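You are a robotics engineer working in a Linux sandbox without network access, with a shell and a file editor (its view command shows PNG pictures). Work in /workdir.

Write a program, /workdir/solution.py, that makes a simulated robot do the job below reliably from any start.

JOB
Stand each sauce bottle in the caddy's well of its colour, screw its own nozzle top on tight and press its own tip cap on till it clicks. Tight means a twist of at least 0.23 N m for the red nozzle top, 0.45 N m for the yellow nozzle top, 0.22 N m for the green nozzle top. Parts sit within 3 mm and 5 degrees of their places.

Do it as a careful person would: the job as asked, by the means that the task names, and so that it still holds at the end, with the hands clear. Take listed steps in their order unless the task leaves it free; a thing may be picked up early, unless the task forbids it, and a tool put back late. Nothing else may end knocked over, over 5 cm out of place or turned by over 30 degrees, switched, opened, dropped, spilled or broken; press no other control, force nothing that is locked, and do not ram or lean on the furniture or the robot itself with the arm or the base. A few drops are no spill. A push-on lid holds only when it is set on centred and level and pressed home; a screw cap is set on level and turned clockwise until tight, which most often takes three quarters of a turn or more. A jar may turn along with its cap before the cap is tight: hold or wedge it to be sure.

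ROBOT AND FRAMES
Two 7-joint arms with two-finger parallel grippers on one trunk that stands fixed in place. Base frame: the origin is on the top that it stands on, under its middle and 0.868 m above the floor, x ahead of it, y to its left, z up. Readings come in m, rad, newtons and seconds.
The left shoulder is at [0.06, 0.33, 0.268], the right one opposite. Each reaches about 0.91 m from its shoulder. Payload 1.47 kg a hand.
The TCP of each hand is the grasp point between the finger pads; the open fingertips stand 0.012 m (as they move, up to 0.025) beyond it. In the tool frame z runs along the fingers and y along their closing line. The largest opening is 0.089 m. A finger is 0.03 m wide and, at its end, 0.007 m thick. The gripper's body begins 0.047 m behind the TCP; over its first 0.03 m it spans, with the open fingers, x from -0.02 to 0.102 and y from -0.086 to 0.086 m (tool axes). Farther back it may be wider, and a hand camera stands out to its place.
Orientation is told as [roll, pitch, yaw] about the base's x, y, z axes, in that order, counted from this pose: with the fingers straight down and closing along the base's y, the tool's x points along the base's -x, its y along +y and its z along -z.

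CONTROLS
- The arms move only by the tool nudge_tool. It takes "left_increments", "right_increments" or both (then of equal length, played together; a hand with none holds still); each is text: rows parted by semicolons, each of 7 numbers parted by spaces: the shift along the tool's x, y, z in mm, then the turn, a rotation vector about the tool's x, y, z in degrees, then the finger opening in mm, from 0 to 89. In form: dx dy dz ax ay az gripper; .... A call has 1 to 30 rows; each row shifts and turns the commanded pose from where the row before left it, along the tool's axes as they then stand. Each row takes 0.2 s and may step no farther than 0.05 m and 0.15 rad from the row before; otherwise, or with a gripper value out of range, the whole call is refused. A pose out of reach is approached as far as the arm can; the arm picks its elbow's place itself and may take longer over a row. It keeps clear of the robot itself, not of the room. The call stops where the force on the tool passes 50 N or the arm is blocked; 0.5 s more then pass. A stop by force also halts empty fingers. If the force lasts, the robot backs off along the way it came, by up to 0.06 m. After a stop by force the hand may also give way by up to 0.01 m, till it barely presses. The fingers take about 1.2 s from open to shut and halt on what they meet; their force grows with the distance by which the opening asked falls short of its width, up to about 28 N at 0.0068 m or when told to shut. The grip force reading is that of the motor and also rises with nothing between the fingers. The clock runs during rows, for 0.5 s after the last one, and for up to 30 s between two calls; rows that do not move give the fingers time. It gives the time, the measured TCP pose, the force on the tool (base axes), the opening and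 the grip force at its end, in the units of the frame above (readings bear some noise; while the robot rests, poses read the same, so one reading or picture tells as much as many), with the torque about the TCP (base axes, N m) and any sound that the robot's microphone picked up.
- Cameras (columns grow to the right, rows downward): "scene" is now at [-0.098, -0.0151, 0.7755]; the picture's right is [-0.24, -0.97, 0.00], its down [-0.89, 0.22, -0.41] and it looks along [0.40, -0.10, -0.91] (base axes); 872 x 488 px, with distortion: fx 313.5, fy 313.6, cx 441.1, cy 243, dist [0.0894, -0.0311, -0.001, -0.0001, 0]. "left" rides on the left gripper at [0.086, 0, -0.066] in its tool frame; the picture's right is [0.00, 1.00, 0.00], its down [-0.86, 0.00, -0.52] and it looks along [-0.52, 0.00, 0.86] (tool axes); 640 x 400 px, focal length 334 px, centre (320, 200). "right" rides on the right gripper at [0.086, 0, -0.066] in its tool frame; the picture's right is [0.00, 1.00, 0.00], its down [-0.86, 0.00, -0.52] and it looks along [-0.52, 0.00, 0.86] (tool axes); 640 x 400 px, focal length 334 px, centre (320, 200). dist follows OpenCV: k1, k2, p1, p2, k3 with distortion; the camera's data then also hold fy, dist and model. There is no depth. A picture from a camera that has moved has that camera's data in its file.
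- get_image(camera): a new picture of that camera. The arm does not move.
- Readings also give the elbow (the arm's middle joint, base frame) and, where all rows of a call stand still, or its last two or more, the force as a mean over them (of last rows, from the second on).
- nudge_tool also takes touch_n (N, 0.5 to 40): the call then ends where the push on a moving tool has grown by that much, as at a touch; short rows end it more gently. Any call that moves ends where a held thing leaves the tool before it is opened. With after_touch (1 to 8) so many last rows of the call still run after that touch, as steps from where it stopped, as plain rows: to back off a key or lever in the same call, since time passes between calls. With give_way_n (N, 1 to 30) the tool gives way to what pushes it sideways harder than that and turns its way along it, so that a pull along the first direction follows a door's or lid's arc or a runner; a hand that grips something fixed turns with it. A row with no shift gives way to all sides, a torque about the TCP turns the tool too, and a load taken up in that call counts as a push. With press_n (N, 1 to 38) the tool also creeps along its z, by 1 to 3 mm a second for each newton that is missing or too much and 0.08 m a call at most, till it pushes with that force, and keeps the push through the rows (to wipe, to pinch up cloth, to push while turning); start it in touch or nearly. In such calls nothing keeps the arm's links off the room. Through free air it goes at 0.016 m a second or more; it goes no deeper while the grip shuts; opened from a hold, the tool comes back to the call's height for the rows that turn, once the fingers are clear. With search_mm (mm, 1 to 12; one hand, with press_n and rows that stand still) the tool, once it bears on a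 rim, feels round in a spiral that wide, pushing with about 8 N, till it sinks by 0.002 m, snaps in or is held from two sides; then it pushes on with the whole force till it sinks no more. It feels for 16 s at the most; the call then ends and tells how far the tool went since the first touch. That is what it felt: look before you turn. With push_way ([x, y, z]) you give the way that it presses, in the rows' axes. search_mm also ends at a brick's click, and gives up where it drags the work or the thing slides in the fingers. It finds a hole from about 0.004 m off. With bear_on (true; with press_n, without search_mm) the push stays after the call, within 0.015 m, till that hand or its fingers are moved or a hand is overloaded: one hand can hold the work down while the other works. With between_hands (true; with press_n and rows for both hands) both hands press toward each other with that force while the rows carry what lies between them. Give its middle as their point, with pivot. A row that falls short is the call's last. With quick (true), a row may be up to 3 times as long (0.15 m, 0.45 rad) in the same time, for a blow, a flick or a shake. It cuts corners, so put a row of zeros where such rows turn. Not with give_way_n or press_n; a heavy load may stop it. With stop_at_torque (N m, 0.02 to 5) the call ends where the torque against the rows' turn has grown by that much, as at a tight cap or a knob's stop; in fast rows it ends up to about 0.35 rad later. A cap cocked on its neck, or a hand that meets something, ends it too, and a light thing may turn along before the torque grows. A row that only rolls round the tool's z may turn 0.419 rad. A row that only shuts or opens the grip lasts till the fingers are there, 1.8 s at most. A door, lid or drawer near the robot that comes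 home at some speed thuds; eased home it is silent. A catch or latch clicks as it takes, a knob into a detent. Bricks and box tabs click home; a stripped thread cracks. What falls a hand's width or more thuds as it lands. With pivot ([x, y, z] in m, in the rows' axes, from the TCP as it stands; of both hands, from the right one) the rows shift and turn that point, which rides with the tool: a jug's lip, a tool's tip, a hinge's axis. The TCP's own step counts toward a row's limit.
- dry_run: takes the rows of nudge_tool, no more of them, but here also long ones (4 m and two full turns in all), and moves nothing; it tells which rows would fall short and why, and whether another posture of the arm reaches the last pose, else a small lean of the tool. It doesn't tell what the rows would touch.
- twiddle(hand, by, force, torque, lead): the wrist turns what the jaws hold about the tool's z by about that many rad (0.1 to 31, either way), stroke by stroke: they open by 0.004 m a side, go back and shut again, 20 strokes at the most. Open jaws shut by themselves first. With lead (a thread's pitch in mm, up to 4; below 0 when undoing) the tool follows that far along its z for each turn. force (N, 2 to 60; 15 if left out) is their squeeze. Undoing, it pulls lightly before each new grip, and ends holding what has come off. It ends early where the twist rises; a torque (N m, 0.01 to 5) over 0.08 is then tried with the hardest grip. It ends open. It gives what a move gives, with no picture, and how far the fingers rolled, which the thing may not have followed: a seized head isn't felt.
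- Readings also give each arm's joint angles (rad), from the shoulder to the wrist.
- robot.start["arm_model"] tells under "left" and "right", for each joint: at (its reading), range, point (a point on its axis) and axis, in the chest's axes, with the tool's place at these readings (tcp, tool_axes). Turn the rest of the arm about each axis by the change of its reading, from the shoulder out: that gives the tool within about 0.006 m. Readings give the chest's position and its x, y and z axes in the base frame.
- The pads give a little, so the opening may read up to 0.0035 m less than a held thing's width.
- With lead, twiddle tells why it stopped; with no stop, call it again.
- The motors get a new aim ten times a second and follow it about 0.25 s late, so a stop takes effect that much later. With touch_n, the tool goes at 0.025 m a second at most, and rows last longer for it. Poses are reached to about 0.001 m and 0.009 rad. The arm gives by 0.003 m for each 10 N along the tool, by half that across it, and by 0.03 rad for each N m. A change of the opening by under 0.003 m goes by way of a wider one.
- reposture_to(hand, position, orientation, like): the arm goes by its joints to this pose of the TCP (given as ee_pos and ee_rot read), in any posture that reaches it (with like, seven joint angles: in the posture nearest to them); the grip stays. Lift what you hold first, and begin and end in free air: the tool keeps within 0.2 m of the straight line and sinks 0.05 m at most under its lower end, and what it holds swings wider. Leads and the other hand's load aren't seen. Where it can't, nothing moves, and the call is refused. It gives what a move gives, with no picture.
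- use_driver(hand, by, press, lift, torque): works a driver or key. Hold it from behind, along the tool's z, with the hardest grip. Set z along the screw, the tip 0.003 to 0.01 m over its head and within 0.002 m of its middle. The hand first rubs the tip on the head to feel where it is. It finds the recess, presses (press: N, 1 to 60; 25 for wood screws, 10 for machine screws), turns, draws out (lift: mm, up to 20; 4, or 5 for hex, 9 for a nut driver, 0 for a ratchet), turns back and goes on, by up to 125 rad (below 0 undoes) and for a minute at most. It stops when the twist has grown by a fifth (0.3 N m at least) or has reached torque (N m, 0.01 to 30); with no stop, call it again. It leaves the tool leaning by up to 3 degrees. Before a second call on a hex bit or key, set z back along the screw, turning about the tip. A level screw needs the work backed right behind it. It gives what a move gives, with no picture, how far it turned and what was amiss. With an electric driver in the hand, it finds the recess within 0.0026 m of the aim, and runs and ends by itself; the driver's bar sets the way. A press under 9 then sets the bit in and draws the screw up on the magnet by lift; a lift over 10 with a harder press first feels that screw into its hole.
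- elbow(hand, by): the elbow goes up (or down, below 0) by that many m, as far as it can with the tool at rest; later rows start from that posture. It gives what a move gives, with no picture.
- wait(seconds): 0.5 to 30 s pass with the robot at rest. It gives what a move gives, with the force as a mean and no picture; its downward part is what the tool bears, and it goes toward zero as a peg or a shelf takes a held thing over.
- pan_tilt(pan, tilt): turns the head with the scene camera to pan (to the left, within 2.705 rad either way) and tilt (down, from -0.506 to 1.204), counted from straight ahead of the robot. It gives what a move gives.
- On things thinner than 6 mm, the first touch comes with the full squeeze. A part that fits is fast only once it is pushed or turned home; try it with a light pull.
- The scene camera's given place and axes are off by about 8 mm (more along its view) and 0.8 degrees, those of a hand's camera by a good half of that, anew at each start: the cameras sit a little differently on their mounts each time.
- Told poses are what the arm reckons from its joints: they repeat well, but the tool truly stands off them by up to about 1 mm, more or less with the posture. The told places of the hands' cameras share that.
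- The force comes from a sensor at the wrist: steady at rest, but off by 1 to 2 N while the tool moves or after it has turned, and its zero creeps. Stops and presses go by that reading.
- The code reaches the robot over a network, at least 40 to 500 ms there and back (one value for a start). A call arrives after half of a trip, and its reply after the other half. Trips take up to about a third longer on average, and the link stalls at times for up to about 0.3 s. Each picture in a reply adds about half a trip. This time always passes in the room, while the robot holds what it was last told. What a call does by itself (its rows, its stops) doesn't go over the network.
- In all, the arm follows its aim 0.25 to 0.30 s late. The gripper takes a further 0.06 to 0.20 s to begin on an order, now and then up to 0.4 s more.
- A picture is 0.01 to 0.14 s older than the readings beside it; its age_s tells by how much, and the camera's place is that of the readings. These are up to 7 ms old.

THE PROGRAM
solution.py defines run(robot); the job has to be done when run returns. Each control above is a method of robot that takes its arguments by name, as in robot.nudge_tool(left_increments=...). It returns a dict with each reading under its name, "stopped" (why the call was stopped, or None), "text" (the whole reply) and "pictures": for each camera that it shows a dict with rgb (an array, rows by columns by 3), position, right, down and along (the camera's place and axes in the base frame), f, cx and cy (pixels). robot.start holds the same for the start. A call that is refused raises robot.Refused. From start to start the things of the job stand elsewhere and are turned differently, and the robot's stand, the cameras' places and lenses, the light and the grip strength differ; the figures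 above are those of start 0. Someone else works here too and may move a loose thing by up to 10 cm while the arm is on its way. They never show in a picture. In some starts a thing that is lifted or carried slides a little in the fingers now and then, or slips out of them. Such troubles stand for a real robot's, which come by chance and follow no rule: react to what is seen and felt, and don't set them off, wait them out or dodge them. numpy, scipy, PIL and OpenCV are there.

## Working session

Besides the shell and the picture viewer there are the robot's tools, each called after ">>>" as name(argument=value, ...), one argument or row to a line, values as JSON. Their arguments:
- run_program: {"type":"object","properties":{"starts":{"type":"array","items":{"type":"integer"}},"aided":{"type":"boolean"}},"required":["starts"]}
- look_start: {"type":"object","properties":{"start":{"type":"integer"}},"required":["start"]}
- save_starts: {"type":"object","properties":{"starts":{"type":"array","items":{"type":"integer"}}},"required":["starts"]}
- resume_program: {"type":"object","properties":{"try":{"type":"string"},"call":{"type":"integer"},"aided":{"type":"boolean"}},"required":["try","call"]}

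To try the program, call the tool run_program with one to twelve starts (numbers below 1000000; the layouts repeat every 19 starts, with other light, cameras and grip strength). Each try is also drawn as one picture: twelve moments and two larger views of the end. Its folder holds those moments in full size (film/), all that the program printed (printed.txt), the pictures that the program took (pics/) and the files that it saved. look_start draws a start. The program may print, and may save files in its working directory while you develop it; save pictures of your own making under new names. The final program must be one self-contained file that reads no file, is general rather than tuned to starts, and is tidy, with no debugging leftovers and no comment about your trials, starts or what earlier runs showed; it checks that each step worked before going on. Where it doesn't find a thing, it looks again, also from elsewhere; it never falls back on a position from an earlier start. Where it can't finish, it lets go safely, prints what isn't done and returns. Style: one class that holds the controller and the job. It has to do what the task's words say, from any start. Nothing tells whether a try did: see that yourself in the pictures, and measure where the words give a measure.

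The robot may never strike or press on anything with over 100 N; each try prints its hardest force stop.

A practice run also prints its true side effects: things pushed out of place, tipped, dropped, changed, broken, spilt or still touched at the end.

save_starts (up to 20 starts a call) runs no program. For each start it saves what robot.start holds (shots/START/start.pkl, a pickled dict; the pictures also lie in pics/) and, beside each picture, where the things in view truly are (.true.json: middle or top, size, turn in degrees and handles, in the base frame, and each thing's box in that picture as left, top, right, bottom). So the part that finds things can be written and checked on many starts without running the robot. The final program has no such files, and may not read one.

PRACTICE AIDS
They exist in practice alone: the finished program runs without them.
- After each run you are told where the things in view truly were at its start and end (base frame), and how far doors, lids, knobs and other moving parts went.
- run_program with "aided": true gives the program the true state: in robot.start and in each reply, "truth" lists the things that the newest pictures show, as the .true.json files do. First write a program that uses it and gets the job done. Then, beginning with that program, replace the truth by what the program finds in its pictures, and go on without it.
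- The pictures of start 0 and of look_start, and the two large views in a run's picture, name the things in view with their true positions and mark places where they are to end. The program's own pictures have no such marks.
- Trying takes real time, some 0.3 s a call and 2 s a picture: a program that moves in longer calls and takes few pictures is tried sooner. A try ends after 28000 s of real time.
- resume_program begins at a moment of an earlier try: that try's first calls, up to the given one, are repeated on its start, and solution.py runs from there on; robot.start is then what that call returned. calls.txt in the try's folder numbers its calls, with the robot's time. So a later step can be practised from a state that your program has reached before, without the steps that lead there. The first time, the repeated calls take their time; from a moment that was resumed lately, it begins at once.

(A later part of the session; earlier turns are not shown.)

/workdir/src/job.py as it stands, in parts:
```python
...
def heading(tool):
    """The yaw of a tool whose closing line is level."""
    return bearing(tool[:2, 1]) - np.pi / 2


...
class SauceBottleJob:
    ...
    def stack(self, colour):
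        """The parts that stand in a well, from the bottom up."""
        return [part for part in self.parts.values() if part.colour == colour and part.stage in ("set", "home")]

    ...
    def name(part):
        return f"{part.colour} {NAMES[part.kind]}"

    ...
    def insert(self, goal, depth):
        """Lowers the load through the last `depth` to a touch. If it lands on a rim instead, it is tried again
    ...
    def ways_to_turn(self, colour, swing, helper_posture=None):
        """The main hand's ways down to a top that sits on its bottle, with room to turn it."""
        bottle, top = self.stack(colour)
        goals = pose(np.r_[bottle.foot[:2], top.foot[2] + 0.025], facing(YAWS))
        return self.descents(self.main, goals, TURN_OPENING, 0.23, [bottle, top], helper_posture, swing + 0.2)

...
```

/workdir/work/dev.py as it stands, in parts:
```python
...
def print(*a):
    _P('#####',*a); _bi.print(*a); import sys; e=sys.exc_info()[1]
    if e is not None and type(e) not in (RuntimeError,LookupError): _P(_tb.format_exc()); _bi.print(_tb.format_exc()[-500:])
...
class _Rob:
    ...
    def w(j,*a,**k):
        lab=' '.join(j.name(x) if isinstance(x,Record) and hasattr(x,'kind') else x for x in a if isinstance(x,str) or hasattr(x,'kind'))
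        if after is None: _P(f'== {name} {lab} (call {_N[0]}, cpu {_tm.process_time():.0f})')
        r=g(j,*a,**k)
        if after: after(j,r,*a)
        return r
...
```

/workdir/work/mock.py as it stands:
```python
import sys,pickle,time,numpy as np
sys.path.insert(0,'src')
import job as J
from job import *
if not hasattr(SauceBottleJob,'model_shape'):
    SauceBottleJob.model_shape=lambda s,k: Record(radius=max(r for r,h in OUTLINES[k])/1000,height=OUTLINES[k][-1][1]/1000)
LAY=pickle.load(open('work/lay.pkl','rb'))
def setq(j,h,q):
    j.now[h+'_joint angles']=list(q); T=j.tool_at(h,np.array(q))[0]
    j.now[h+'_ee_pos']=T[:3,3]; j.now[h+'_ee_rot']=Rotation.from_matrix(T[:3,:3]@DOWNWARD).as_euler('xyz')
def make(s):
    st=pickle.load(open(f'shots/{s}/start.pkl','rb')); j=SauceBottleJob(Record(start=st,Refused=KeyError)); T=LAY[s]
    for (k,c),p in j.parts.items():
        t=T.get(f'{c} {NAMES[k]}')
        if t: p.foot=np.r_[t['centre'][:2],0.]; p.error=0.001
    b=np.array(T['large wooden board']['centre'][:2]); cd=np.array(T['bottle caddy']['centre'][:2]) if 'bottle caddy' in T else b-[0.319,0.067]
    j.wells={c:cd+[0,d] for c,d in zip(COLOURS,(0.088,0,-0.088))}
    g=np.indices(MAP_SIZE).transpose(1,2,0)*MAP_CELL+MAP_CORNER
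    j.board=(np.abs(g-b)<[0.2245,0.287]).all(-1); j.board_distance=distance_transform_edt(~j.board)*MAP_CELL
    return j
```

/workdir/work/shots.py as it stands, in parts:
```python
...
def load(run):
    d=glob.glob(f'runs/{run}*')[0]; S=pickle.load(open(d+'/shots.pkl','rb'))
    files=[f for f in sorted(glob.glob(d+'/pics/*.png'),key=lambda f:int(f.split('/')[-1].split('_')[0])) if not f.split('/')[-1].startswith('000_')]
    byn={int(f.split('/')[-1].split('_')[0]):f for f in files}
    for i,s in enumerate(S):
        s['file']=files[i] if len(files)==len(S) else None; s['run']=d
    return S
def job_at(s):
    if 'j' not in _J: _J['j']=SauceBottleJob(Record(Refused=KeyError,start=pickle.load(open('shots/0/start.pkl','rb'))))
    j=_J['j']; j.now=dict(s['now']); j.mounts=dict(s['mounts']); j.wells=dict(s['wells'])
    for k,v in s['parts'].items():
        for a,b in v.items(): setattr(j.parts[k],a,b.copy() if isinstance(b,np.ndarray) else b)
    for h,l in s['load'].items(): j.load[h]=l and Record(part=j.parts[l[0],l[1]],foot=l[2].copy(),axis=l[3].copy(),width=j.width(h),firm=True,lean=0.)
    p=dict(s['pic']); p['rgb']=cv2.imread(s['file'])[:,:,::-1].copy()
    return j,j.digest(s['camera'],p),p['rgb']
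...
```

```bash
cd /workdir && sed -n '600,625p;694,700p;718,737p;783,790p' runs/028_start62/out.txt | cut -c1-330
```

```text
== take red tip cap move (call 553, cpu 100)
  554 [1170.9|2111] r repost dq=0.016 -> [0.2715, -0.4299, 0.3497] [0.178, 0.302, 0.033] F[0.6, -0.3, -0.6] T[0.09, 0.1, 0.07] w0.0557 q[-0.61, -0.52, 0.11, 2.14, 0.05, 1.87, 2.62] 
  555 [1172.7|2113] r repost dq=0.045 -> [0.1131, -0.5981, 0.2089] [0.007, 1.0, -0.262] F[0.6, -0.3, -0.4] T[0.05, 0.1, 0.1] w0.0557 q[-0.45, -0.01, -0.44, 2.28, -0.52, 1.75, 2.67] 
== pick right red tip cap (call 556, cpu 103)
  557 [1174.5|2115] r 1r [0.0, 0.0, 0.0, 0.0, 0.0, 0.0] g36  -> [0.1143, -0.5981, 0.2082] [0.0, 1.002, -0.262] F[0.5, -0.2, -0.6] T[0.06, 0.1, 0.08] w0.0357 q[-0.45, -0.01, -0.43, 2.28, -0.52, 1.74, 2.68] 
  559 pic right
     seen right rc 1.00 e1.8 tilt180/180 az0 [ 0  1 -1]
  560 [1178.9|2120] r 7r [-128.3, -1.5, 82.1, 0.0, -0.1, -0.0] g36  -> [0.1134, -0.5993, 0.0562] [-0.002, 1.0, -0.265] F[0.6, -0.1, -0.2] T[0.04, 0.06, 0.1] w0.0357 q[-0.49, 0.38, -0.43, 2.36, -0.44, 1.3, 2.76] 
  562 pic right
     seen right rc 0.92 e1.0 tilt180/180 az0 [ 0  0 -1]
  563 [1183.2|2123] r 6r [-23.3, -0.6, 14.1, 0.0, 0.1, -0.1] g36 touch_n=5 -> [0.1145, -0.5996, 0.0286] [-0.002, 0.999, -0.265] F[0.1, 0.0, 0.3] T[-0.01, -0.04, 0.01] w0.0357 q[-0.5, 0.46, -0.42, 2.35, -0.42, 1.23, 2.77] 
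  564 [1184.9|2125] r 1r [0.0, 0.0, 0.0, 0.0, 0.0, 0.0] g0  -> [0.1145, -0.5999, 0.0286] [-0.002, 0.999, -0.265] F[0.1, -0.1, 0.1] T[0.01, -0.01, 0.0] w0.0168 q[-0.5, 0.46, -0.42, 2.35, -0.42, 1.23, 2.77] 
  565 [1187.3|2128] r 8r [155.6, -0.2, -100.1, 0.0, 0.0, 0.0] g0  -> [0.114, -0.6, 0.2142] [-0.004, 0.999, -0.265] F[-0.1, -0.1, -0.3] T[0.01, 0.01, -0.02] w0.0168 q[-0.42, -0.02, -0.47, 2.27, -0.53, 1.76, 2.67]  INHAND [-10, 0, 18] tilt 179
== set_down right (call 565, cpu 104)
  566 [1188.8|2130] r repost dq=0.047 -> [0.1295, -0.597, 0.2138] [-0.002, 0.999, -0.264] F[0.1, 0.2, -0.1] T[-0.02, 0.02, 0.04] w0.0168 q[-0.4, 0.01, -0.45, 2.24, -0.5, 1.77, 2.68]  INHAND [-10, -1, 18] tilt 180
  569 pic right
     gauge [-11.71   0.    17.93] pitch -126.3 agree 0.19 score 0.43 red tip cap: err [  0.3   0.3 -11.9] true [0.12, -0.595, 0.196] tilt 180
     seen right 
  570 [1199.1|2142] r 17r [-135.6, -0.2, 87.6, -0.0, 0.0, -0.1] g0 touch_n=5 -> [0.1287, -0.5971, 0.051] [-0.002, 0.999, -0.265] F[-0.3, 0.3, -0.1] T[-0.01, -0.01, 0.03] w0.0168 q[-0.45, 0.41, -0.44, 2.33, -0.4, 1.31, 2.76]  INHAND [-10, 0, 17] tilt 180
  571 [1201.5|2145] r 7r [-17.7, -0.2, 11.1, -0.0, 0.0, -0.0] g0 touch_n=3 -> [0.1284, -0.5974, 0.0308] [-0.002, 0.999, -0.265] F[0.1, 0.0, 0.0] T[0.0, 0.01, 0.0] w0.0168 q[-0.46, 0.47, -0.43, 2.32, -0.38, 1.25, 2.76]  INHAND [-10, 0, 18] tilt 180
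  572 [1204.3|2148] r 8r [163.1, -0.2, -104.9, 0.0, 0.0, 0.0] g0  -> [0.1285, -0.5971, 0.225] [-0.004, 0.999, -0.265] F[0.0, -0.1, 0.1] T[-0.01, -0.02, -0.01] w0.0168 q[-0.36, -0.01, -0.49, 2.23, -0.5, 1.8, 2.68]  INHAND [-10, 0, 18] tilt 180
  573 [1205.6|2149] r repost dq=0.003 -> [0.068, -0.6149, 0.2247] [0.0, 0.998, -0.527] F[0.0, -0.3, -0.3] T[0.04, 0.03, -0.02] w0.0168 q[-0.49, 0.04, -0.61, 2.18, -0.48, 1.8, 2.66]  INHAND [-10, 0, 17] tilt 180
  576 pic right
     gauge [-11.42   0.    18.34] pitch -126.5 agree 0.20 score 0.51 red tip cap: err [ -0.1   0.1 -11.9] true [0.06, -0.61, 0.207] tilt 180
     seen right 
  577 [1216.3|2164] r 18r [-145.1, 0.0, 93.3, -0.0, -0.1, -0.1] g0 touch_n=5 -> [0.0685, -0.6146, 0.0518] [-0.002, 1.0, -0.525] F[-0.1, -0.2, -0.1] T[0.02, 0.0, -0.02] w0.0168 q[-0.57, 0.47, -0.57, 2.29, -0.32, 1.31, 2.7]  INHAND [-10, 0, 18] tilt 180
  643 [1380.8|2401] r repost dq=0.028 -> [0.1442, -0.7175, 0.2247] [0.0, 0.995, -0.264] F[-0.1, -0.1, -0.3] T[0.02, 0.04, -0.02] w0.0163 q[-0.68, 0.33, -0.34, 1.83, -0.54, 1.76, 2.47]  INHAND [-10, -1, 17] tilt 179
  646 pic right
     gauge [-11.83   0.    17.34] pitch -126.5 agree 0.18 score 0.52 red tip cap: err [ -0.1   0.8 -11.7] true [0.136, -0.716, 0.207] tilt 179
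     seen right 
  647 [1389.2|2413] r 18r [-144.5, 0.1, 94.5, 0.0, 0.2, 0.0] g0 touch_n=5 -> [0.143, -0.7172, 0.1154] [0.002, 0.995, -0.264] F[0.2, 0.2, -0.3] T[-0.01, 0.05, 0.03] w0.0 q[-0.7, 0.51, -0.34, 1.92, -0.48, 1.53, 2.57] STOP stopped in row 13 (right hand): the held thing left the tool; the commanded pose is now the measured one heard
##### Trouble: the red tip cap slipped out.
== clear_hands  (call 648, cpu 114)
== pick right red tip cap (call 662, cpu 116)
  663 [1416.1|2441] r 1r [0.0, 0.0, 0.0, 0.0, 0.0, 0.0] g36  -> [0.1975, -0.7199, 0.2101] [0.002, 0.799, -1.735] F[-0.8, 0.1, 0.4] T[-0.07, -0.05, -0.22] w0.0361 q[-1.77, 0.5, 0.48, 1.56, 0.12, 1.86, -2.67] 
  665 pic right
     seen right rc 0.99 e1.9 tilt90/88 az-101 [0 1 0]
  666 [1420.5|2447] r 7r [-112.8, 0.2, 109.1, 0.1, 0.1, -0.0] g36  -> [0.1974, -0.7192, 0.0533] [0.002, 0.799, -1.735] F[-0.9, 0.4, 1.0] T[-0.16, -0.05, -0.22] w0.0361 q[-1.72, 0.71, 0.41, 1.7, 0.05, 1.52, -2.73] 
  668 pic right
     seen right rc 0.99 e0.9 tilt90/88 az-102 [0 1 0]
  669 [1424.5|2452] r 5r [-16.8, 0.7, 14.7, 0.1, 0.1, -0.0] g36 touch_n=5 -> [0.1976, -0.7203, 0.0307] [0.0, 0.801, -1.728] F[-0.1, -0.1, -0.3] T[0.03, -0.02, -0.01] w0.0361 q[-1.7, 0.76, 0.39, 1.68, 0.03, 1.49, -2.73] 
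  670 [1426.2|2454] r 1r [0.0, 0.0, 0.0, 0.0, 0.0, 0.0] g0  -> [0.1976, -0.7205, 0.0307] [0.0, 0.801, -1.728] F[0.0, 0.1, -0.1] T[0.0, 0.0, 0.0] w0.0161 q[-1.7, 0.76, 0.39, 1.68, 0.03, 1.49, -2.73] 
  671 [1428.8|2458] r 8r [132.8, 0.0, -128.8, 0.0, 0.0, 0.0] g0  -> [0.1986, -0.721, 0.216] [0.0, 0.801, -1.726] F[0.0, -0.2, -0.1] T[0.03, 0.0, 0.0] w0.0161 q[-1.76, 0.5, 0.47, 1.54, 0.12, 1.88, -2.67]  INHAND [-9, 0, 22] tilt 88
== set_down right (call 671, cpu 116)
  672 [1431.7|2462] r repost dq=0.037 -> [0.2021, -0.724, 0.2034] [-0.684, 0.01, -2.963] F[-0.1, 0.2, -0.2] T[-0.02, -0.01, -0.03] w0.0161 q[-1.5, 0.44, 0.28, 1.57, 0.01, 1.82, -1.39]  INHAND [-9, 0, 22] tilt 123
  673 [1434.2|2466] r repost dq=0.034 -> [0.2053, -0.7331, 0.2113] [0.004, -0.597, 2.093] F[-0.2, 0.2, -0.5] T[-0.01, -0.02, 0.0] w0.0161 q[-1.22, 0.38, 0.05, 1.6, -0.09, 1.76, -0.11]  INHAND [-9, 0, 22] tilt 168
  676 pic right
     gauge [-6.6  -0.   32.95] pitch -44.1 agree 0.20 score 0.45 red tip cap: err [-2.6  5.2 -0.3] true [0.195, -0.716, 0.198] tilt 168
     seen right 
  677 [1444.8|2483] r 18r [100.6, -0.2, 138.9, 0.1, -0.2, -0.1] g0 touch_n=5 -> [0.2073, -0.7364, 0.0391] [0.002, -0.6, 2.094] F[0.0, 0.2, 0.2] T[-0.05, -0.01, 0.01] w0.0156 q[-1.2, 0.62, 0.02, 1.75, -0.09, 1.37, -0.09]  INHAND [-9, 0, 22] tilt 168
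  678 [1446.9|2485] r 8r [12.8, -0.0, 17.1, 0.1, 0.0, -0.1] g0 touch_n=3 -> [0.2083, -0.7376, 0.0298] [0.002, -0.599, 2.094] F[-0.1, -0.3, 0.2] T[0.07, 0.01, -0.02] w0.0156 q[-1.19, 0.64, 0.01, 1.74, -0.09, 1.35, -0.09] STOP stopped in row 6 (right hand): the force on the tool changed by as much as was asked; the commanded pose 
  679 [1448.6|2487] r 1r [0.0, 0.0, 0.0, 0.0, 0.0, 0.0] g36  -> [0.2083, -0.7376, 0.0297] [0.002, -0.599, 2.094] F[0.0, -0.2, -0.2] T[0.05, 0.01, -0.01] w0.0361 q[-1.19, 0.64, 0.01, 1.74, -0.09, 1.35, -0.09] 
  680 [1451.1|2490] r 8r [-116.3, 0.3, -170.4, 0.0, 0.0, 0.0] g36  -> [0.2081, -0.7379, 0.2362] [0.0, -0.602, 2.096] F[-0.1, -0.4, -0.6] T[0.09, 0.01, -0.02] w0.0361 q[-1.16, 0.39, -0.02, 1.51, -0.07, 1.84, -0.13] 
  724 pic right
     gauge [-19.06  -0.    18.05] pitch -124.8 agree 0.44 score 0.54 red tip cap: err [  0.6   0.9 -18.6] true [0.253, -0.717, 0.214] tilt 180
     seen right 
  725 [1547.7|2624] r 18r [-144.4, 0.1, 95.3, -0.0, -0.1, -0.1] g0 touch_n=5 -> [0.2513, -0.7185, 0.0588] [0.0, 0.998, -2.356] F[-0.1, 0.3, -0.1] T[-0.01, -0.01, -0.03] w0.0156 q[-1.56, 0.64, 0.1, 1.86, 0.66, 1.44, -2.62]  INHAND [-13, -1, 13] tilt 180
  726 [1550.2|2629] r 8r [-19.1, 0.0, 12.2, 0.1, -0.1, -0.1] g0 touch_n=3 -> [0.2516, -0.7183, 0.0359] [-0.002, 0.998, -2.356] F[0.0, 0.0, 0.0] T[0.0, 0.0, 0.01] w0.0156 q[-1.58, 0.69, 0.13, 1.85, 0.65, 1.4, -2.63]  INHAND [-12, -1, 13] tilt 180
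  727 [1553.0|2634] r 8r [164.0, -0.2, -105.7, 0.0, 0.0, 0.0] g0  -> [0.2516, -0.7182, 0.2309] [-0.002, 0.998, -2.358] F[-0.2, -0.3, -0.3] T[0.04, -0.04, 0.01] w0.0 q[-1.61, 0.34, 0.12, 1.79, 0.67, 1.74, -2.41]  heard: thud INHAND [-108, 9, 231] tilt 76
##### Trouble: the red tip cap slipped out.
== press_cap red tip cap (call 728, cpu 126)
```

```bash
cd /workdir && python work/shots.py 028_start62 | awk '$1>555 && $1<680' | cut -c1-150 | head -30
```

```text
Traceback (most recent call last):
  File "/workdir/work/shots.py", line 32, in <module>
    S=load(sys.argv[1]); sc=float(sys.argv[2]); cols=int(sys.argv[3]); ns=list(map(int,sys.argv[4:])); ims=[]
                                  ~~~~~~~~^^^
IndexError: list index out of range
```

```bash
cd /workdir && for s in 59 48; do echo "=== $s"; grep -n -B14 -A12 'no room for the hand' runs/028_start$s/out.txt | cut -c1-260; done
```

```text
=== 59
155-     measure well [ 0.2843 -0.4179] [0.285, -0.33, 0.026] ['green sauce bottle: err [-1.4  0.2 -0.5] true [0.286, -0.42, 0.08] tilt 0'] [np.float64(0.84), np.float64(0.88)]
156-== insert  (call 139, cpu 33)
157-  140 [243.3|462] r 6r [-0.7, -0.2, 54.8, -0.2, -0.1, 0.3] g0 touch_n=5 -> [0.2844, -0.421, 0.1918] [0.003, -0.002, 3.138] F[-0.1, -0.2, 0.0] T[0.03, -0.02, 0.0] w0.0427 q[-1.2, -1.07, 0.69, 2.77, 0.6, 1.37, -0.96]  INHAND [1, -1, 1] tilt 0
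158-  141 [244.3|463] r 2r [-0.0, -0.9, 0.7, 0.0, 0.0, 0.0] g0  -> [0.2847, -0.4197, 0.1902] [0.003, -0.002, 3.136] F[-0.3, 0.1, -0.1] T[0.0, -0.04, 0.0] w0.0427 q[-1.2, -1.07, 0.69, 2.77, 0.61, 1.36, -0.96]  INHAND [0, -1, 1] tilt 0
159-  142 [247.4|469] r 12r [0.0, -0.1, 22.5, 0.0, 0.0, 0.0] g0 touch_n=3 -> [0.2845, -0.4201, 0.1712] [0.003, -0.002, 3.136] F[-0.3, 0.1, 0.6] T[0.0, 0.02, 0.0] w0.0427 q[-1.2, -1.06, 0.74, 2.81, 0.65, 1.31, -0.96] STOP stopped in row 12 (right hand): the for
160-  143 [250.0|475] r 10r [0.0, 0.0, 0.0, 0.0, 0.0, 68.8] g0 press_n=7 stop_at_torque=0.15 -> [0.285, -0.4197, 0.1706] [-0.002, 0.005, 1.943] F[0.5, 1.6, 7.2] T[0.07, 0.12, 0.02] w0.0427 q[-1.37, -1.21, 0.85, 2.79, 0.79, 1.45, 0.09]  INHAND [1, -1, 2] tilt 0
161-  144 [251.1|478] r 2r [0.0, -0.0, -3.0, 0.0, 0.0, 0.0] g0  -> [0.2847, -0.4196, 0.1706] [0.002, 0.005, 1.939] F[0.1, 0.6, 1.3] T[0.01, 0.09, 0.0] w0.0427 q[-1.37, -1.21, 0.85, 2.79, 0.79, 1.45, 0.1]  INHAND [0, 0, 1] tilt 0
162-  145 [252.3|480] r 1r [0.0, 0.0, 0.0, 0.0, 0.0, 0.0] g62  -> [0.2846, -0.4199, 0.1696] [0.002, 0.005, 1.939] F[0.7, -0.1, -1.2] T[0.01, 0.09, 0.01] w0.0619 q[-1.37, -1.21, 0.85, 2.79, 0.79, 1.44, 0.1] 
163-  146 [253.7|481] r 4r [0.3, 0.1, -60.1, 0.0, 0.0, 0.0] g62  -> [0.284, -0.4201, 0.2297] [0.002, 0.005, 1.939] F[0.2, 0.0, -1.5] T[0.0, 0.01, -0.01] w0.0619 q[-1.41, -1.21, 0.71, 2.66, 0.66, 1.58, 0.1] 
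164-== tighten green nozzle top (call 146, cpu 33)
165-== hold_bottle green (call 146, cpu 33)
166-  147 [255.7|483] r 7r [0.9, 0.3, -170.0, 0.0, 0.0, 0.0] g62  -> [0.2842, -0.4201, 0.4003] [0.002, 0.005, 1.939] F[0.5, 0.3, -1.8] T[-0.05, 0.08, -0.01] w0.0619 q[-1.51, -1.0, 0.5, 2.13, 0.44, 1.91, 0.14] 
167-  148 [259.1|489] l 1r [0.0, 0.0, 0.0, 0.0, 0.0, 0.0] g74  -> [0.2416, 0.6862, 0.3472] [0.004, 0.002, -2.044] F[-0.7, -0.1, 0.1] T[0.02, -0.13, 0.04] w0.0739 q[-1.06, -0.27, -0.04, 1.98, -0.01, 1.43, 0.0] 
168-  149 [260.5|491] r 1r [0.0, 0.0, 0.0, 0.0, 0.0, 0.0] g56  -> [0.2842, -0.42, 0.3999] [0.002, 0.004, 1.939] F[0.5, 0.3, -1.5] T[-0.03, 0.07, -0.01] w0.0557 q[-1.51, -1.0, 0.5, 2.13, 0.44, 1.91, 0.14] 
169:##### Trouble: there is no room for the hand.
170-== tighten green nozzle top (call 149, cpu 35)
171-== hold_bottle green (call 149, cpu 35)
172-== make_room green sauce bottle (call 149, cpu 35)
173-== take yellow sauce bottle move (call 149, cpu 50)
174-  150 [279.8|531] r repost dq=0.028 -> [0.3461, -0.3228, 0.3289] [-0.051, 0.024, 2.885] F[-0.2, 0.1, -0.2] T[-0.02, -0.03, -0.01] w0.0557 q[-0.47, -0.74, 0.31, 2.35, 0.26, 1.48, 0.0] 
175-  151 [281.9|535] r repost dq=0.004 -> [0.3057, -0.1186, 0.2017] [0.003, -0.003, -2.353] F[0.0, -0.2, -0.9] T[0.04, -0.01, -0.01] w0.0557 q[0.63, -0.47, 0.08, 2.57, 0.04, 1.05, -0.11] 
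176-== pick right yellow sauce bottle (call 152, cpu 52)
177-  153 [283.2|536] r 1r [0.0, 0.0, 0.0, 0.0, 0.0, 0.0] g72  -> [0.306, -0.1189, 0.2019] [0.001, -0.002, -2.354] F[0.0, 0.1, -1.0] T[-0.01, 0.0, -0.02] w0.0715 q[0.62, -0.48, 0.08, 2.57, 0.04, 1.05, -0.11] 
178-  154 [284.2|538] r 2r [0.1, -0.2, 27.8, 0.1, 0.1, 0.1] g72  -> [0.306, -0.119, 0.1738] [-0.002, 0.002, -2.354] F[-0.1, 0.1, -0.7] T[-0.01, -0.01, 0.0] w0.0715 q[0.62, -0.44, 0.08, 2.62, 0.04, 0.95, -0.12] 
179-  156 pic right
180-     seen right rt 0.99 e2.0 [-1 -1  0]; yb 0.75 e2.9 [-1  0  0]
181-  157 [286.8|542] r 2r [-2.8, -1.7, -0.0, -0.1, -0.1, 0.1] g72  -> [0.303, -0.1198, 0.1741] [-0.002, 0.002, -2.363] F[0.0, 0.3, -0.8] T[-0.04, 0.01, -0.01] w0.0715 q[0.62, -0.45, 0.09, 2.63, 0.05, 0.96, -0.1] 
--
328-== tighten yellow nozzle top (call 297, cpu 74)
329-== hold_bottle yellow (call 297, cpu 74)
330-  298 [544.0|1075] r 7r [-0.3, 0.0, -171.4, 0.0, 0.0, 0.0] g62  -> [0.2846, -0.329, 0.3997] [0.0, -0.002, 0.89] F[0.8, 0.5, -3.9] T[-0.06, 0.11, 0.0] w0.0619 q[-0.93, -0.97, 0.42, 2.17, 0.36, 1.88, 1.68] 
331-  299 [554.8|1100] l repost dq=0.006 -> [0.5289, 0.3862, 0.2848] [0.506, 0.042, 2.899] F[0.5, 0.1, -0.2] T[-0.02, 0.06, -0.01] w0.0739 q[-0.37, 0.15, 0.03, 1.72, 0.44, 1.53, -0.67] 
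332-  300 [557.2|1106] l repost dq=0.011 -> [0.4699, -0.0462, 0.2422] [0.911, 0.639, 1.913] F[0.6, -0.2, 0.1] T[0.03, 0.03, -0.07] w0.0744 q[0.31, 0.56, 0.08, 1.48, 0.89, 1.64, -1.35] 
333-  301 [559.5|1109] l repost dq=0.008 -> [0.2929, -0.3237, 0.2472] [0.047, 1.48, 0.569] F[0.4, 0.0, -0.4] T[-0.02, 0.06, -0.03] w0.0739 q[0.8, 1.05, 0.13, 0.93, 1.31, 1.66, -1.99] 
334-  303 [562.2|1112] l 6r [-129.8, -0.9, 13.3, 0.1, -0.0, 0.2] g74  -> [0.2913, -0.3271, 0.1174] [-0.087, 1.481, 0.433] F[0.1, 0.4, -0.6] T[-0.05, 0.09, 0.05] w0.0739 q[0.81, 1.33, 0.15, 0.78, 1.26, 1.63, -2.12] 
335-  304 [563.5|1113] l 3r [-12.8, 1.7, -0.5, 0.2, -0.1, -0.5] g74 touch_n=5 -> [0.2919, -0.3246, 0.1041] [0.042, 1.478, 0.571] F[0.1, -0.5, 0.3] T[0.03, -0.04, -0.08] w0.0739 q[0.8, 1.34, 0.15, 0.8, 1.26, 1.62, -2.13] 
336-  305 [565.4|1115] l 1r [0.0, 0.0, 0.0, 0.0, 0.0, 0.0] g0  -> [0.292, -0.3246, 0.1043] [0.038, 1.478, 0.569] F[-0.1, -0.3, 0.2] T[0.01, -0.01, -0.02] w0.0516 q[0.8, 1.34, 0.15, 0.8, 1.26, 1.62, -2.13] 
337-  306 [567.8|1120] r 1r [0.0, 0.0, 0.0, 0.0, 0.0, 0.0] g56  -> [0.2846, -0.3289, 0.3994] [0.0, -0.002, 0.89] F[1.0, 0.6, -3.8] T[-0.09, 0.13, 0.0] w0.0559 q[-0.93, -0.96, 0.42, 2.17, 0.36, 1.88, 1.68] 
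338-  307 [569.4|1122] l 1r [0.0, 0.0, 0.0, 0.0, 0.0, 0.0] g74  -> [0.292, -0.3246, 0.1043] [0.037, 1.478, 0.567] F[0.1, 0.0, -0.4] T[-0.02, 0.04, -0.01] w0.0739 q[0.8, 1.34, 0.15, 0.8, 1.26, 1.62, -2.13] 
339-  308 [571.2|1124] l 6r [142.3, 0.5, -13.2, 0.0, 0.0, 0.0] g74  -> [0.2916, -0.3243, 0.2474] [0.042, 1.478, 0.571] F[0.2, -0.1, 0.2] T[0.01, -0.03, -0.03] w0.0744 q[0.79, 1.04, 0.15, 0.96, 1.3, 1.64, -2.0] 
340-  309 [573.7|1128] l repost dq=0.011 -> [0.5372, 0.1236, 0.3624] [0.559, 0.592, 1.978] F[0.5, 0.1, -0.2] T[-0.03, 0.03, -0.03] w0.0739 q[0.0, 0.27, 0.09, 1.47, 0.72, 1.69, -1.27] 
341-  310 [576.7|1131] l repost dq=0.044 -> [0.2422, 0.6862, 0.3475] [0.004, 0.0, -2.043] F[0.1, -0.8, 0.2] T[0.1, -0.01, 0.01] w0.0739 q[-1.06, -0.26, -0.04, 1.97, -0.01, 1.44, 0.0] 
342:##### Trouble: there is no room for the hand.
343-== tighten yellow nozzle top (call 310, cpu 85)
344-== hold_bottle yellow (call 310, cpu 85)
345-  311 [585.8|1147] l repost dq=0.023 -> [0.5282, 0.2372, 0.309] [0.789, 0.256, 2.656] F[0.3, -0.4, 0.1] T[0.02, 0.0, -0.02] w0.0744 q[-0.25, 0.16, 0.09, 1.76, 0.73, 1.6, -0.87] 
346-  312 [588.2|1151] l repost dq=0.010 -> [0.2917, -0.3242, 0.2469] [0.045, 1.482, 0.74] F[-0.2, -0.4, 0.2] T[0.02, -0.02, -0.03] w0.0744 q[0.81, 0.85, 0.11, 1.28, 1.42, 1.48, -2.12] 
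347-  314 [590.3|1153] l 6r [-129.6, 0.4, 11.8, 0.2, -0.1, 0.2] g74  -> [0.2912, -0.3234, 0.1168] [-0.037, 1.478, 0.665] F[0.5, 0.0, 0.2] T[0.01, -0.01, -0.06] w0.0744 q[0.8, 1.09, 0.14, 1.21, 1.4, 1.44, -2.29] 
348-  315 [591.5|1154] l 3r [-12.0, -0.2, 1.4, -0.2, 0.1, -0.2] g74 touch_n=5 -> [0.2913, -0.3238, 0.1051] [-0.037, 1.478, 0.665] F[-0.1, -0.2, -0.1] T[-0.01, 0.02, 0.01] w0.0739 q[0.8, 1.12, 0.14, 1.19, 1.4, 1.44, -2.3] 
349-  316 [593.8|1157] l 1r [0.0, 0.0, 0.0, 0.0, 0.0, 0.0] g0  -> [0.2914, -0.3238, 0.1051] [-0.037, 1.478, 0.665] F[0.1, 0.2, -0.2] T[-0.02, 0.03, 0.01] w0.0516 q[0.8, 1.12, 0.14, 1.19, 1.4, 1.44, -2.3] 
350-  317 [595.8|1161] r repost dq=0.027 -> [0.2853, -0.3288, 0.2507] [0.003, -0.005, 1.572] F[0.8, 0.2, -1.6] T[-0.04, 0.11, 0.0] w0.0559 q[-0.63, -1.03, 0.44, 2.66, 0.38, 1.48, 1.13] 
351-  320 pic right
352-     measure well [ 0.2853 -0.3305] [0.285, -0.33, 0.026] ['yellow sauce bottle: err [ 0.5 -0.4 -0.5] true [0.285, -0.329, 0.08] tilt 0', 'yellow nozzle top: err [ 1.5 -0.2 -0. ] true [0.285, -0.329, 0.17] tilt 0'] [np.float64(0.73)]
353-  321 [599.0|1169] r 3r [0.5, -1.1, 59.1, 0.1, 0.2, -0.0] g56  -> [0.2862, -0.3294, 0.192] [-0.002, 0.003, 1.571] F[0.4, 0.0, -1.5] T[0.01, 0.05, 0.01] w0.0559 q[-0.6, -1.03, 0.52, 2.82, 0.45, 1.31, 1.14] 
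354-  322 [600.6|1172] r 5r [-0.3, -0.2, 22.0, -0.1, -0.2, 0.0] g56 touch_n=5 -> [0.286, -0.3294, 0.1695] [0.0, 0.005, 1.571] F[0.1, 0.0, -0.1] T[0.0, 0.03, 0.0] w0.0559 q[-0.59, -1.02, 0.56, 2.87, 0.49, 1.25, 1.13] 
=== 48
258-  242 [413.3|867] r 3r [0.1, -0.1, -59.4, 0.0, 0.0, 0.0] g62  -> [0.287, -0.2306, 0.2297] [-0.002, 0.002, -2.243] F[0.4, 0.2, 0.0] T[-0.03, 0.06, -0.01] w0.0628 q[0.95, -0.91, -0.43, 2.68, -0.34, 1.33, -0.14] 
259-== tighten yellow nozzle top (call 242, cpu 46)
260-== hold_bottle yellow (call 242, cpu 46)
261-  243 [415.4|869] r 7r [0.3, -0.3, -169.8, 0.0, 0.0, 0.0] g62  -> [0.287, -0.2297, 0.3997] [-0.002, 0.002, -2.243] F[0.3, -0.1, 0.0] T[0.03, 0.06, 0.0] w0.0628 q[1.01, -0.8, -0.32, 2.15, -0.23, 1.76, -0.16] 
262-  244 [426.8|887] l repost dq=0.007 -> [0.5481, 0.2571, 0.246] [0.58, 0.282, 2.372] F[0.5, -1.3, -0.4] T[0.11, 0.07, -0.08] w0.0736 q[-0.35, 0.28, 0.27, 1.72, 0.5, 1.47, -1.06] 
263-  245 [429.6|891] l repost dq=0.009 -> [0.2946, -0.2257, 0.2473] [-0.018, 1.48, 0.508] F[-0.4, 0.5, 0.0] T[-0.02, -0.01, 0.08] w0.0736 q[0.36, 0.82, 0.57, 1.46, 1.01, 1.52, -2.13] 
264-  247 [432.4|894] l 6r [-130.0, -0.2, 12.5, -0.1, 0.0, -0.1] g74  -> [0.2938, -0.2271, 0.117] [-0.019, 1.48, 0.506] F[0.0, 0.6, -0.2] T[-0.02, 0.01, 0.05] w0.0736 q[0.41, 1.07, 0.53, 1.39, 0.93, 1.45, -2.29] 
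265-  248 [433.7|895] l 3r [-12.3, 0.5, 0.4, -0.1, 0.0, -0.1] g74 touch_n=5 -> [0.294, -0.226, 0.1046] [0.014, 1.48, 0.532] F[0.1, -0.5, 0.1] T[0.0, 0.0, -0.05] w0.0736 q[0.42, 1.1, 0.52, 1.37, 0.92, 1.45, -2.3] 
266-  249 [435.9|898] l 1r [0.0, 0.0, 0.0, 0.0, 0.0, 0.0] g0  -> [0.2938, -0.226, 0.1048] [0.018, 1.48, 0.538] F[0.1, 0.0, 0.3] T[0.0, 0.01, 0.02] w0.0504 q[0.42, 1.1, 0.52, 1.37, 0.92, 1.45, -2.3] 
267-  250 [437.9|902] r 1r [0.0, 0.0, 0.0, 0.0, 0.0, 0.0] g56  -> [0.2869, -0.2298, 0.3998] [-0.002, 0.0, -2.243] F[0.0, 0.4, 0.5] T[-0.05, 0.01, -0.01] w0.0556 q[1.01, -0.8, -0.32, 2.15, -0.23, 1.76, -0.16] 
268-  251 [439.6|904] l 1r [0.0, 0.0, 0.0, 0.0, 0.0, 0.0] g74  -> [0.2938, -0.226, 0.1047] [0.016, 1.48, 0.536] F[0.0, 0.0, -0.1] T[-0.01, 0.03, 0.01] w0.074 q[0.42, 1.1, 0.52, 1.37, 0.92, 1.45, -2.3] 
269-  252 [441.4|906] l 6r [142.1, 0.2, -12.9, 0.0, 0.0, 0.0] g74  -> [0.2945, -0.2263, 0.2472] [0.018, 1.48, 0.538] F[0.1, -0.1, -0.2] T[-0.02, 0.03, 0.0] w0.074 q[0.36, 0.83, 0.58, 1.45, 1.0, 1.52, -2.12] 
270-  253 [444.3|909] l repost dq=0.014 -> [0.5498, 0.2556, 0.2478] [0.59, 0.286, 2.374] F[0.5, -1.3, -0.6] T[0.08, 0.09, -0.07] w0.074 q[-0.36, 0.29, 0.28, 1.7, 0.5, 1.48, -1.06] 
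271-  254 [447.2|911] l repost dq=0.075 -> [0.2427, 0.686, 0.3486] [0.0, -0.002, -2.044] F[0.9, -1.6, -0.7] T[0.21, 0.13, 0.02] w0.074 q[-1.02, -0.26, -0.06, 1.97, -0.02, 1.44, 0.02] 
272:##### Trouble: there is no room for the hand.
273-== tighten yellow nozzle top (call 254, cpu 56)
274-== hold_bottle yellow (call 254, cpu 56)
275-  255 [454.1|922] l repost dq=0.019 -> [0.5339, 0.2489, 0.2723] [0.669, 0.381, 2.48] F[0.3, -1.6, -0.4] T[0.12, 0.07, -0.05] w0.074 q[-0.18, 0.18, 0.02, 1.81, 0.69, 1.5, -1.12] 
276-  256 [457.1|929] l repost dq=0.045 -> [0.2944, -0.2243, 0.2474] [-0.002, 1.476, 0.696] F[0.0, -0.3, -0.1] T[-0.02, 0.02, -0.02] w0.074 q[0.66, 0.6, 0.11, 1.67, 1.38, 1.56, -2.27] 
277-  258 [459.9|934] l 6r [-130.0, -0.0, 13.5, 0.0, 0.2, -0.0] g74  -> [0.2914, -0.2266, 0.1164] [-0.014, 1.487, 0.684] F[0.1, -0.1, -0.1] T[-0.02, 0.04, -0.01] w0.074 q[0.68, 0.87, 0.1, 1.6, 1.37, 1.52, -2.47] 
278-  259 [461.2|937] l 3r [-11.8, -0.2, -1.4, 0.0, -0.4, -0.1] g74 touch_n=5 -> [0.2937, -0.2254, 0.1059] [-0.014, 1.478, 0.682] F[0.1, 0.0, 0.1] T[0.01, -0.01, -0.02] w0.074 q[0.68, 0.9, 0.1, 1.59, 1.36, 1.52, -2.48] 
279-  260 [463.2|942] l 1r [0.0, 0.0, 0.0, 0.0, 0.0, 0.0] g0  -> [0.2937, -0.2253, 0.1058] [-0.013, 1.476, 0.684] F[0.1, 0.2, 0.0] T[-0.02, 0.0, 0.0] w0.0517 q[0.68, 0.9, 0.1, 1.59, 1.36, 1.52, -2.48] 
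280-  261 [465.9|953] r repost dq=0.002 -> [0.2298, -0.2103, 0.37] [-0.071, 0.029, 2.905] F[-0.1, 0.2, -0.1] T[-0.02, -0.01, -0.01] w0.0556 q[0.16, -1.0, 0.19, 2.36, 0.21, 1.7, 0.54] 
281-  262 [467.6|957] r repost dq=0.034 -> [0.2874, -0.2302, 0.2506] [0.003, 0.0, 1.569] F[-0.2, 0.1, -0.2] T[-0.03, 0.0, 0.0] w0.0556 q[-0.65, -1.17, 0.7, 2.58, 0.63, 1.62, 1.27] 
282-  265 pic right
283-     measure well [ 0.2846 -0.2283] [0.285, -0.23, 0.026] ['yellow sauce bottle: err [ 0.3  2.  -0.5] true [0.287, -0.231, 0.08] tilt 0', 'yellow nozzle top: err [0.3 2.  0.6] true [0.287, -0.231, 0.17] tilt 0'] [np.float64(0.82)]
284-  266 [470.6|964] l 2r [0.2, 2.3, 1.7, 0.0, 0.0, 0.0] g0  -> [0.2914, -0.2246, 0.1054] [-0.021, 1.476, 0.677] F[0.3, -0.2, 0.2] T[-0.03, -0.02, -0.02] w0.0517 q[0.68, 0.89, 0.1, 1.6, 1.36, 1.51, -2.48] 
```

```bash
cd /workdir && cat > work/t25.py <<'E'
import sys; sys.path.insert(0,'work')
from shots import *
for run,n,ql,qr in (('028_start59',297,[0.8, 1.34, 0.15, 0.8, 1.26, 1.62, -2.13],[-0.93, -0.96, 0.42, 2.17, 0.36, 1.88, 1.68]),('028_start48',242,[0.42, 1.1, 0.52, 1.37, 0.92, 1.45, -2.3],[1.01, -0.8, -0.32, 2.15, -0.23, 1.76, -0.16])):
    S=load(run); s=[x for x in S if x['n']>n][0]; j,v,im=job_at(s)
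    setq(j,'left',ql); setq(j,'right',qr); j.now['left_width']=0.0516; j.now['right_width']=0.056
    print([(j.name(p),p.stage,p.foot) for p in j.stack('yellow')])
    for sw in (1.5,1.3,1.05,0.85,0.65):
        print(sw,[ (len(w),w and round(w[0].effort,1), w and round(float(heading(w[0].goal)),2)) for w in (j.ways_to_turn('yellow',sw) for _ in range(6))])
E
python work/t25.py
```

```text
[('yellow sauce bottle', 'home', array([ 0.28, -0.33,  0.01])), ('yellow nozzle top', 'set', array([ 0.29, -0.33,  0.14]))]
1.5 [(0, [], []), (0, [], []), (0, [], []), (1, np.float64(6.3), 1.31), (0, [], []), (0, [], [])]
1.3 [(1, np.float64(5.0), 1.31), (2, np.float64(3.5), 1.31), (1, np.float64(3.3), 1.31), (1, np.float64(3.9), 1.31), (1, np.float64(4.0), 1.31), (3, np.float64(3.3), 1.31)]
1.05 [(7, np.float64(2.9), 1.31), (6, np.float64(3.0), 1.31), (2, np.float64(3.4), 1.31), (3, np.float64(3.4), 1.31), (6, np.float64(2.9), 1.31), (4, np.float64(3.4), 1.31)]
0.85 [(11, np.float64(2.6), 1.05), (5, np.float64(2.9), 1.31), (9, np.float64(3.0), 1.31), (6, np.float64(2.9), 1.31), (7, np.float64(3.0), 1.31), (7, np.float64(2.9), 1.05)]
0.65 [(10, np.float64(2.6), 1.05), (12, np.float64(2.5), 1.05), (11, np.float64(2.6), 0.79), (13, np.float64(2.7), 1.05), (17, np.float64(2.6), 1.05), (12, np.float64(2.7), 1.05)]
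[('yellow sauce bottle', 'home', array([ 0.29, -0.23,  0.01])), ('yellow nozzle top', 'set', array([ 0.29, -0.23,  0.14]))]
1.5 [(0, [], []), (0, [], []), (0, [], []), (0, [], []), (0, [], []), (0, [], [])]
1.3 [(0, [], []), (0, [], []), (0, [], []), (1, np.float64(3.6), 1.31), (0, [], []), (0, [], [])]
1.05 [(2, np.float64(3.7), 1.31), (0, [], []), (3, np.float64(3.6), 1.31), (4, np.float64(3.2), 1.05), (0, [], []), (0, [], [])]
0.85 [(5, np.float64(2.7), 1.31), (8, np.float64(2.8), 0.79), (6, np.float64(2.4), 1.05), (3, np.float64(2.7), 1.31), (5, np.float64(2.7), 1.31), (6, np.float64(2.6), 1.05)]
0.65 [(13, np.float64(1.9), 0.79), (10, np.float64(2.0), 0.79), (8, np.float64(2.0), 0.79), (11, np.float64(1.9), 0.79), (10, np.float64(2.0), 0.79), (12, np.float64(2.0), 0.79)]
```

```bash
cd /workdir && grep -n -v '^  [0-9]' runs/028_start48/out.txt | awk -F: 'f||/DROP/{f=1;print}' | grep -v 'look_at' | cut -c1-200 | head -150
```

```text
395:!!!!! DROP red nozzle top [ 0.3163 -0.0297  0.2119] [-0.0033 -0.0115  0.    ]
397:##### Trouble: the red nozzle top slipped out.
398:== set_top red nozzle top (call 371, cpu 71)
402:     seen right rt 0.94 e2.1 tilt120/121 az-144 [ 0  0 -1]
406:     seen right rt 0.99 e2.2 tilt120/121 az-142 [ 0  1 -1]
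407:== take red nozzle top mount (call 379, cpu 72)
408:== relay red nozzle top (call 379, cpu 72)
409:== take red nozzle top move (call 379, cpu 72)
412:== make_room red nozzle top (call 381, cpu 73)
413:== take red nozzle top free (call 381, cpu 73)
416:== pick right red nozzle top (call 384, cpu 79)
419:     seen right rt 0.87 e2.1 tilt120/121 az-144 [ 1 -1 -1]
422:     seen right rt 0.76 e1.8 tilt120/121 az-143 [ 0  0 -1]
426:== set_down right (call 393, cpu 80)
429:     seen right 
434:== take red nozzle top mount (call 401, cpu 80)
438:     seen right rt 1.00 e2.1 tilt120/121 az-81 [ 1 -1 -1]
442:     seen right rt 1.00 e2.2 tilt120/121 az-79 [ 0 -1 -1]
443:== relay red nozzle top (call 409, cpu 82)
444:== take red nozzle top move (call 409, cpu 82)
446:== pick right red nozzle top (call 411, cpu 82)
448:     seen right rt 1.00 e1.6 tilt120/121 az-80 [ 0  0 -1]
451:     seen right rt 1.00 e0.9 tilt120/121 az-78 [ 1 -1 -1]
455:== set_down right (call 419, cpu 83)
458:     gauge [17.31  0.    4.24] pitch -108.8 agree 0.50 score 0.51 red nozzle top: err [0.5 0.3 0.8] true [0.299, 0.037, 0.208] tilt 121
459:     seen right 
464:== take red nozzle top mount (call 427, cpu 84)
468:     seen right rt 1.00 e2.2 tilt120/121 az-90 [ 0 -1 -1]
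472:     seen right rt 1.00 e2.2 tilt120/121 az-92 [ 0  0 -1]
473:== relay red nozzle top (call 435, cpu 86)
474:== take red nozzle top move (call 435, cpu 86)
476:== pick right red nozzle top (call 437, cpu 86)
478:     seen right rt 1.00 e1.6 tilt120/121 az-91 [ 1  1 -1]
481:     seen right rt 1.00 e0.9 tilt120/121 az-89 [ 2  0 -1]
486:== set_down right (call 446, cpu 87)
489:     gauge [16.98  0.    4.88] pitch -108.5 agree 0.45 score 0.52 red nozzle top: err [0.4 0.8 0.6] true [0.3, 0.036, 0.208] tilt 121
490:     seen right 
495:== take red nozzle top mount (call 454, cpu 88)
499:     seen right rt 1.00 e2.2 tilt120/121 az-105 [ 0  0 -1]
503:     seen right rt 1.00 e2.2 tilt120/121 az-105 [ 0  0 -1]
504:== relay red nozzle top (call 462, cpu 89)
505:== take red nozzle top move (call 462, cpu 89)
507:== pick right red nozzle top (call 464, cpu 89)
509:     seen right rt 1.00 e1.6 tilt120/121 az-104 [ 0  0 -1]
512:     seen right rt 1.00 e0.9 tilt120/121 az-102 [ 1 -1 -1]
516:== set_down right (call 472, cpu 90)
518:     gauge [17.46  0.    4.48] pitch -108.3 agree 0.49 score 0.52 red nozzle top: err [0.4 0.4 1. ] true [0.3, 0.036, 0.208] tilt 121
519:     seen right 
524:== take red nozzle top mount (call 479, cpu 91)
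528:     seen right rt 1.00 e2.2 tilt120/121 az-103 [ 0 -1 -1]
532:     seen right rt 1.00 e2.2 tilt120/121 az-104 [ 0 -1 -1]
533:== relay red nozzle top (call 487, cpu 93)
534:== take red nozzle top move (call 487, cpu 93)
536:== pick right red nozzle top (call 489, cpu 93)
538:     seen right rt 1.00 e1.6 tilt120/121 az-105 [ 1  0 -1]
541:     seen right rt 1.00 e0.9 tilt120/121 az-103 [ 1 -1 -1]
545:== set_down right (call 497, cpu 94)
548:     gauge [17.76  0.    4.03] pitch -108.4 agree 0.44 score 0.52 red nozzle top: err [0.7 0.2 1. ] true [0.3, 0.037, 0.208] tilt 121
549:     seen right 
554:##### Trouble: the red nozzle top is hard to get at.
555:== clear_hands  (call 505, cpu 95)
558:== set_top red nozzle top (call 507, cpu 96)
563:     seen right rt 0.96 e2.4 tilt120/121 az178 [-9 13 -1]
567:     seen right rt 1.00 e2.2 tilt120/121 az-107 [ 0 -1 -1]
571:     seen right rt 1.00 e2.2 tilt120/121 az-108 [ 0 -1 -1]
572:== take red nozzle top mount (call 520, cpu 98)
573:== relay red nozzle top (call 520, cpu 98)
574:== take red nozzle top move (call 520, cpu 98)
576:== pick right red nozzle top (call 522, cpu 98)
578:     seen right rt 1.00 e1.7 tilt120/121 az-107 [ 0  0 -1]
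581:     seen right rt 1.00 e0.9 tilt120/121 az-107 [ 1  0 -1]
586:== set_down right (call 531, cpu 98)
589:     gauge [16.99  0.    9.01] pitch -100.2 agree 0.77 score 0.56 red nozzle top: err [0.1 0.  0.5] true [0.3, 0.036, 0.208] tilt 121
590:     seen right 
595:== take red nozzle top mount (call 539, cpu 100)
599:     seen right rt 0.96 e2.6 tilt0/121 az0 [-3 12 10]
603:     seen right rt 1.00 e2.2 tilt120/121 az-106 [ 0 -1 -1]
607:     seen right rt 0.99 e2.2 tilt120/121 az-107 [ 0  0 -1]
608:== relay red nozzle top (call 551, cpu 101)
609:== take red nozzle top move (call 551, cpu 101)
611:== pick right red nozzle top (call 553, cpu 102)
613:     seen right rt 1.00 e1.7 tilt120/121 az-105 [ 0  1 -1]
616:     seen right rt 0.99 e0.9 tilt120/121 az-106 [ 0  0 -1]
620:== set_down right (call 561, cpu 102)
623:     gauge [15.99  0.    8.52] pitch -100.4 agree 0.67 score 0.54 red nozzle top: err [0.1 0.3 0.7] true [0.3, 0.036, 0.208] tilt 121
624:     seen right 
629:== take red nozzle top mount (call 569, cpu 103)
633:     seen right rt 1.00 e2.2 tilt120/121 az-103 [ 0  0 -1]
637:     seen right rt 1.00 e2.2 tilt120/121 az-104 [ 1  0 -1]
638:== relay red nozzle top (call 577, cpu 105)
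639:== take red nozzle top move (call 577, cpu 105)
641:== pick right red nozzle top (call 579, cpu 105)
643:     seen right rt 1.00 e1.7 tilt120/121 az-105 [ 0  1 -1]
646:     seen right rt 0.99 e0.9 tilt120/121 az-105 [ 1  0 -1]
651:== set_down right (call 588, cpu 106)
654:     gauge [16.4  0.   8.7] pitch -100.4 agree 0.69 score 0.53 red nozzle top: err [ 0.4 -0.   0.9] true [0.3, 0.037, 0.208] tilt 121
655:     seen right 
660:== take red nozzle top mount (call 596, cpu 107)
664:     seen right rt 0.99 e2.2 tilt120/121 az-106 [ 0 -1 -1]
668:     seen right rt 1.00 e2.2 tilt120/121 az-105 [ 0  0 -1]
669:== relay red nozzle top (call 604, cpu 108)
670:== take red nozzle top move (call 604, cpu 108)
672:== pick right red nozzle top (call 606, cpu 109)
674:     seen right rt 1.00 e1.6 tilt120/121 az-107 [ 1  0 -1]
677:     seen right rt 0.99 e1.0 tilt120/121 az-105 [ 2 -1 -1]
681:== set_down right (call 614, cpu 109)
684:     gauge [17.33  0.    4.77] pitch -108.2 agree 0.54 score 0.53 red nozzle top: err [ 0.3 -0.2  0.9] true [0.3, 0.037, 0.208] tilt 121
685:     seen right 
690:== take red nozzle top mount (call 622, cpu 110)
694:     seen right rt 1.00 e2.2 tilt120/121 az-106 [ 0  0 -1]
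698:     seen right rt 1.00 e2.2 tilt120/121 az-108 [-1  0 -1]
699:== relay red nozzle top (call 630, cpu 111)
700:== take red nozzle top move (call 630, cpu 111)
702:== pick right red nozzle top (call 632, cpu 111)
704:     seen right rt 1.00 e1.6 tilt120/121 az-107 [ 0  0 -1]
707:     seen right rt 1.00 e0.9 tilt120/121 az-105 [ 1  0 -1]
711:== set_down right (call 640, cpu 112)
714:     gauge [16.36  0.    4.09] pitch -108.5 agree 0.67 score 0.53 red nozzle top: err [0.5 0.5 0.7] true [0.3, 0.036, 0.208] tilt 120
715:     seen right 
720:##### Trouble: the red nozzle top is hard to get at.
721:== set_top red nozzle top (call 648, cpu 113)
725:     seen right rt 1.00 e2.2 tilt120/121 az-120 [ 0  0 -1]
729:     seen right rt 1.00 e2.2 tilt120/121 az-120 [ 0  0 -1]
730:== take red nozzle top mount (call 656, cpu 114)
731:== relay red nozzle top (call 656, cpu 114)
732:== take red nozzle top move (call 656, cpu 114)
734:== pick right red nozzle top (call 658, cpu 114)
736:     seen right rt 1.00 e1.7 tilt120/121 az-120 [ 0  0 -1]
739:     seen right rt 1.00 e0.9 tilt120/121 az-119 [ 1  0 -1]
743:== set_down right (call 666, cpu 115)
745:     gauge [16.28  0.    8.91] pitch -100.1 agree 0.68 score 0.55 red nozzle top: err [0.5 0.2 1. ] true [0.3, 0.036, 0.208] tilt 121
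746:     seen right 
751:== take red nozzle top mount (call 673, cpu 116)
755:     seen right rt 1.00 e2.2 tilt120/121 az-119 [ 0  0 -1]
759:     seen right rt 0.99 e2.2 tilt120/121 az-122 [ 0  0 -1]
760:== relay red nozzle top (call 681, cpu 117)
761:== take red nozzle top move (call 681, cpu 117)
764:== pick right red nozzle top (call 684, cpu 118)
766:     seen right 
769:     seen right rt 0.99 e2.2 tilt120/121 az-122 [ 0  0 -1]
773:== set_down right (call 692, cpu 118)
782:     gauge [-15.05   0.    14.27] pitch 85.4 agree 0.58 score 0.41 red nozzle top: err [ 1.2 -1.   0.1] true [0.297, 0.037, 0.21] tilt 24
783:     seen right 
788:== take red nozzle top mount (call 706, cpu 128)
793:     seen right rt 1.00 e2.3 tilt0/0 az0 [ 0 -1  0]
797:     seen right rt 1.00 e2.3 tilt0/0 az0 [ 0 -1  0]; rc 1.00 e2.0 [ 0 -1 -1]
799:== pick right red nozzle top (call 717, cpu 130)
801:     seen right rt 1.00 e1.8 tilt0/0 az0 [ 1 -1  0]
804:     seen right rt 1.00 e1.2 tilt0/0 az0 [1 0 0]
809:== line_up red nozzle top (call 726, cpu 130)
```

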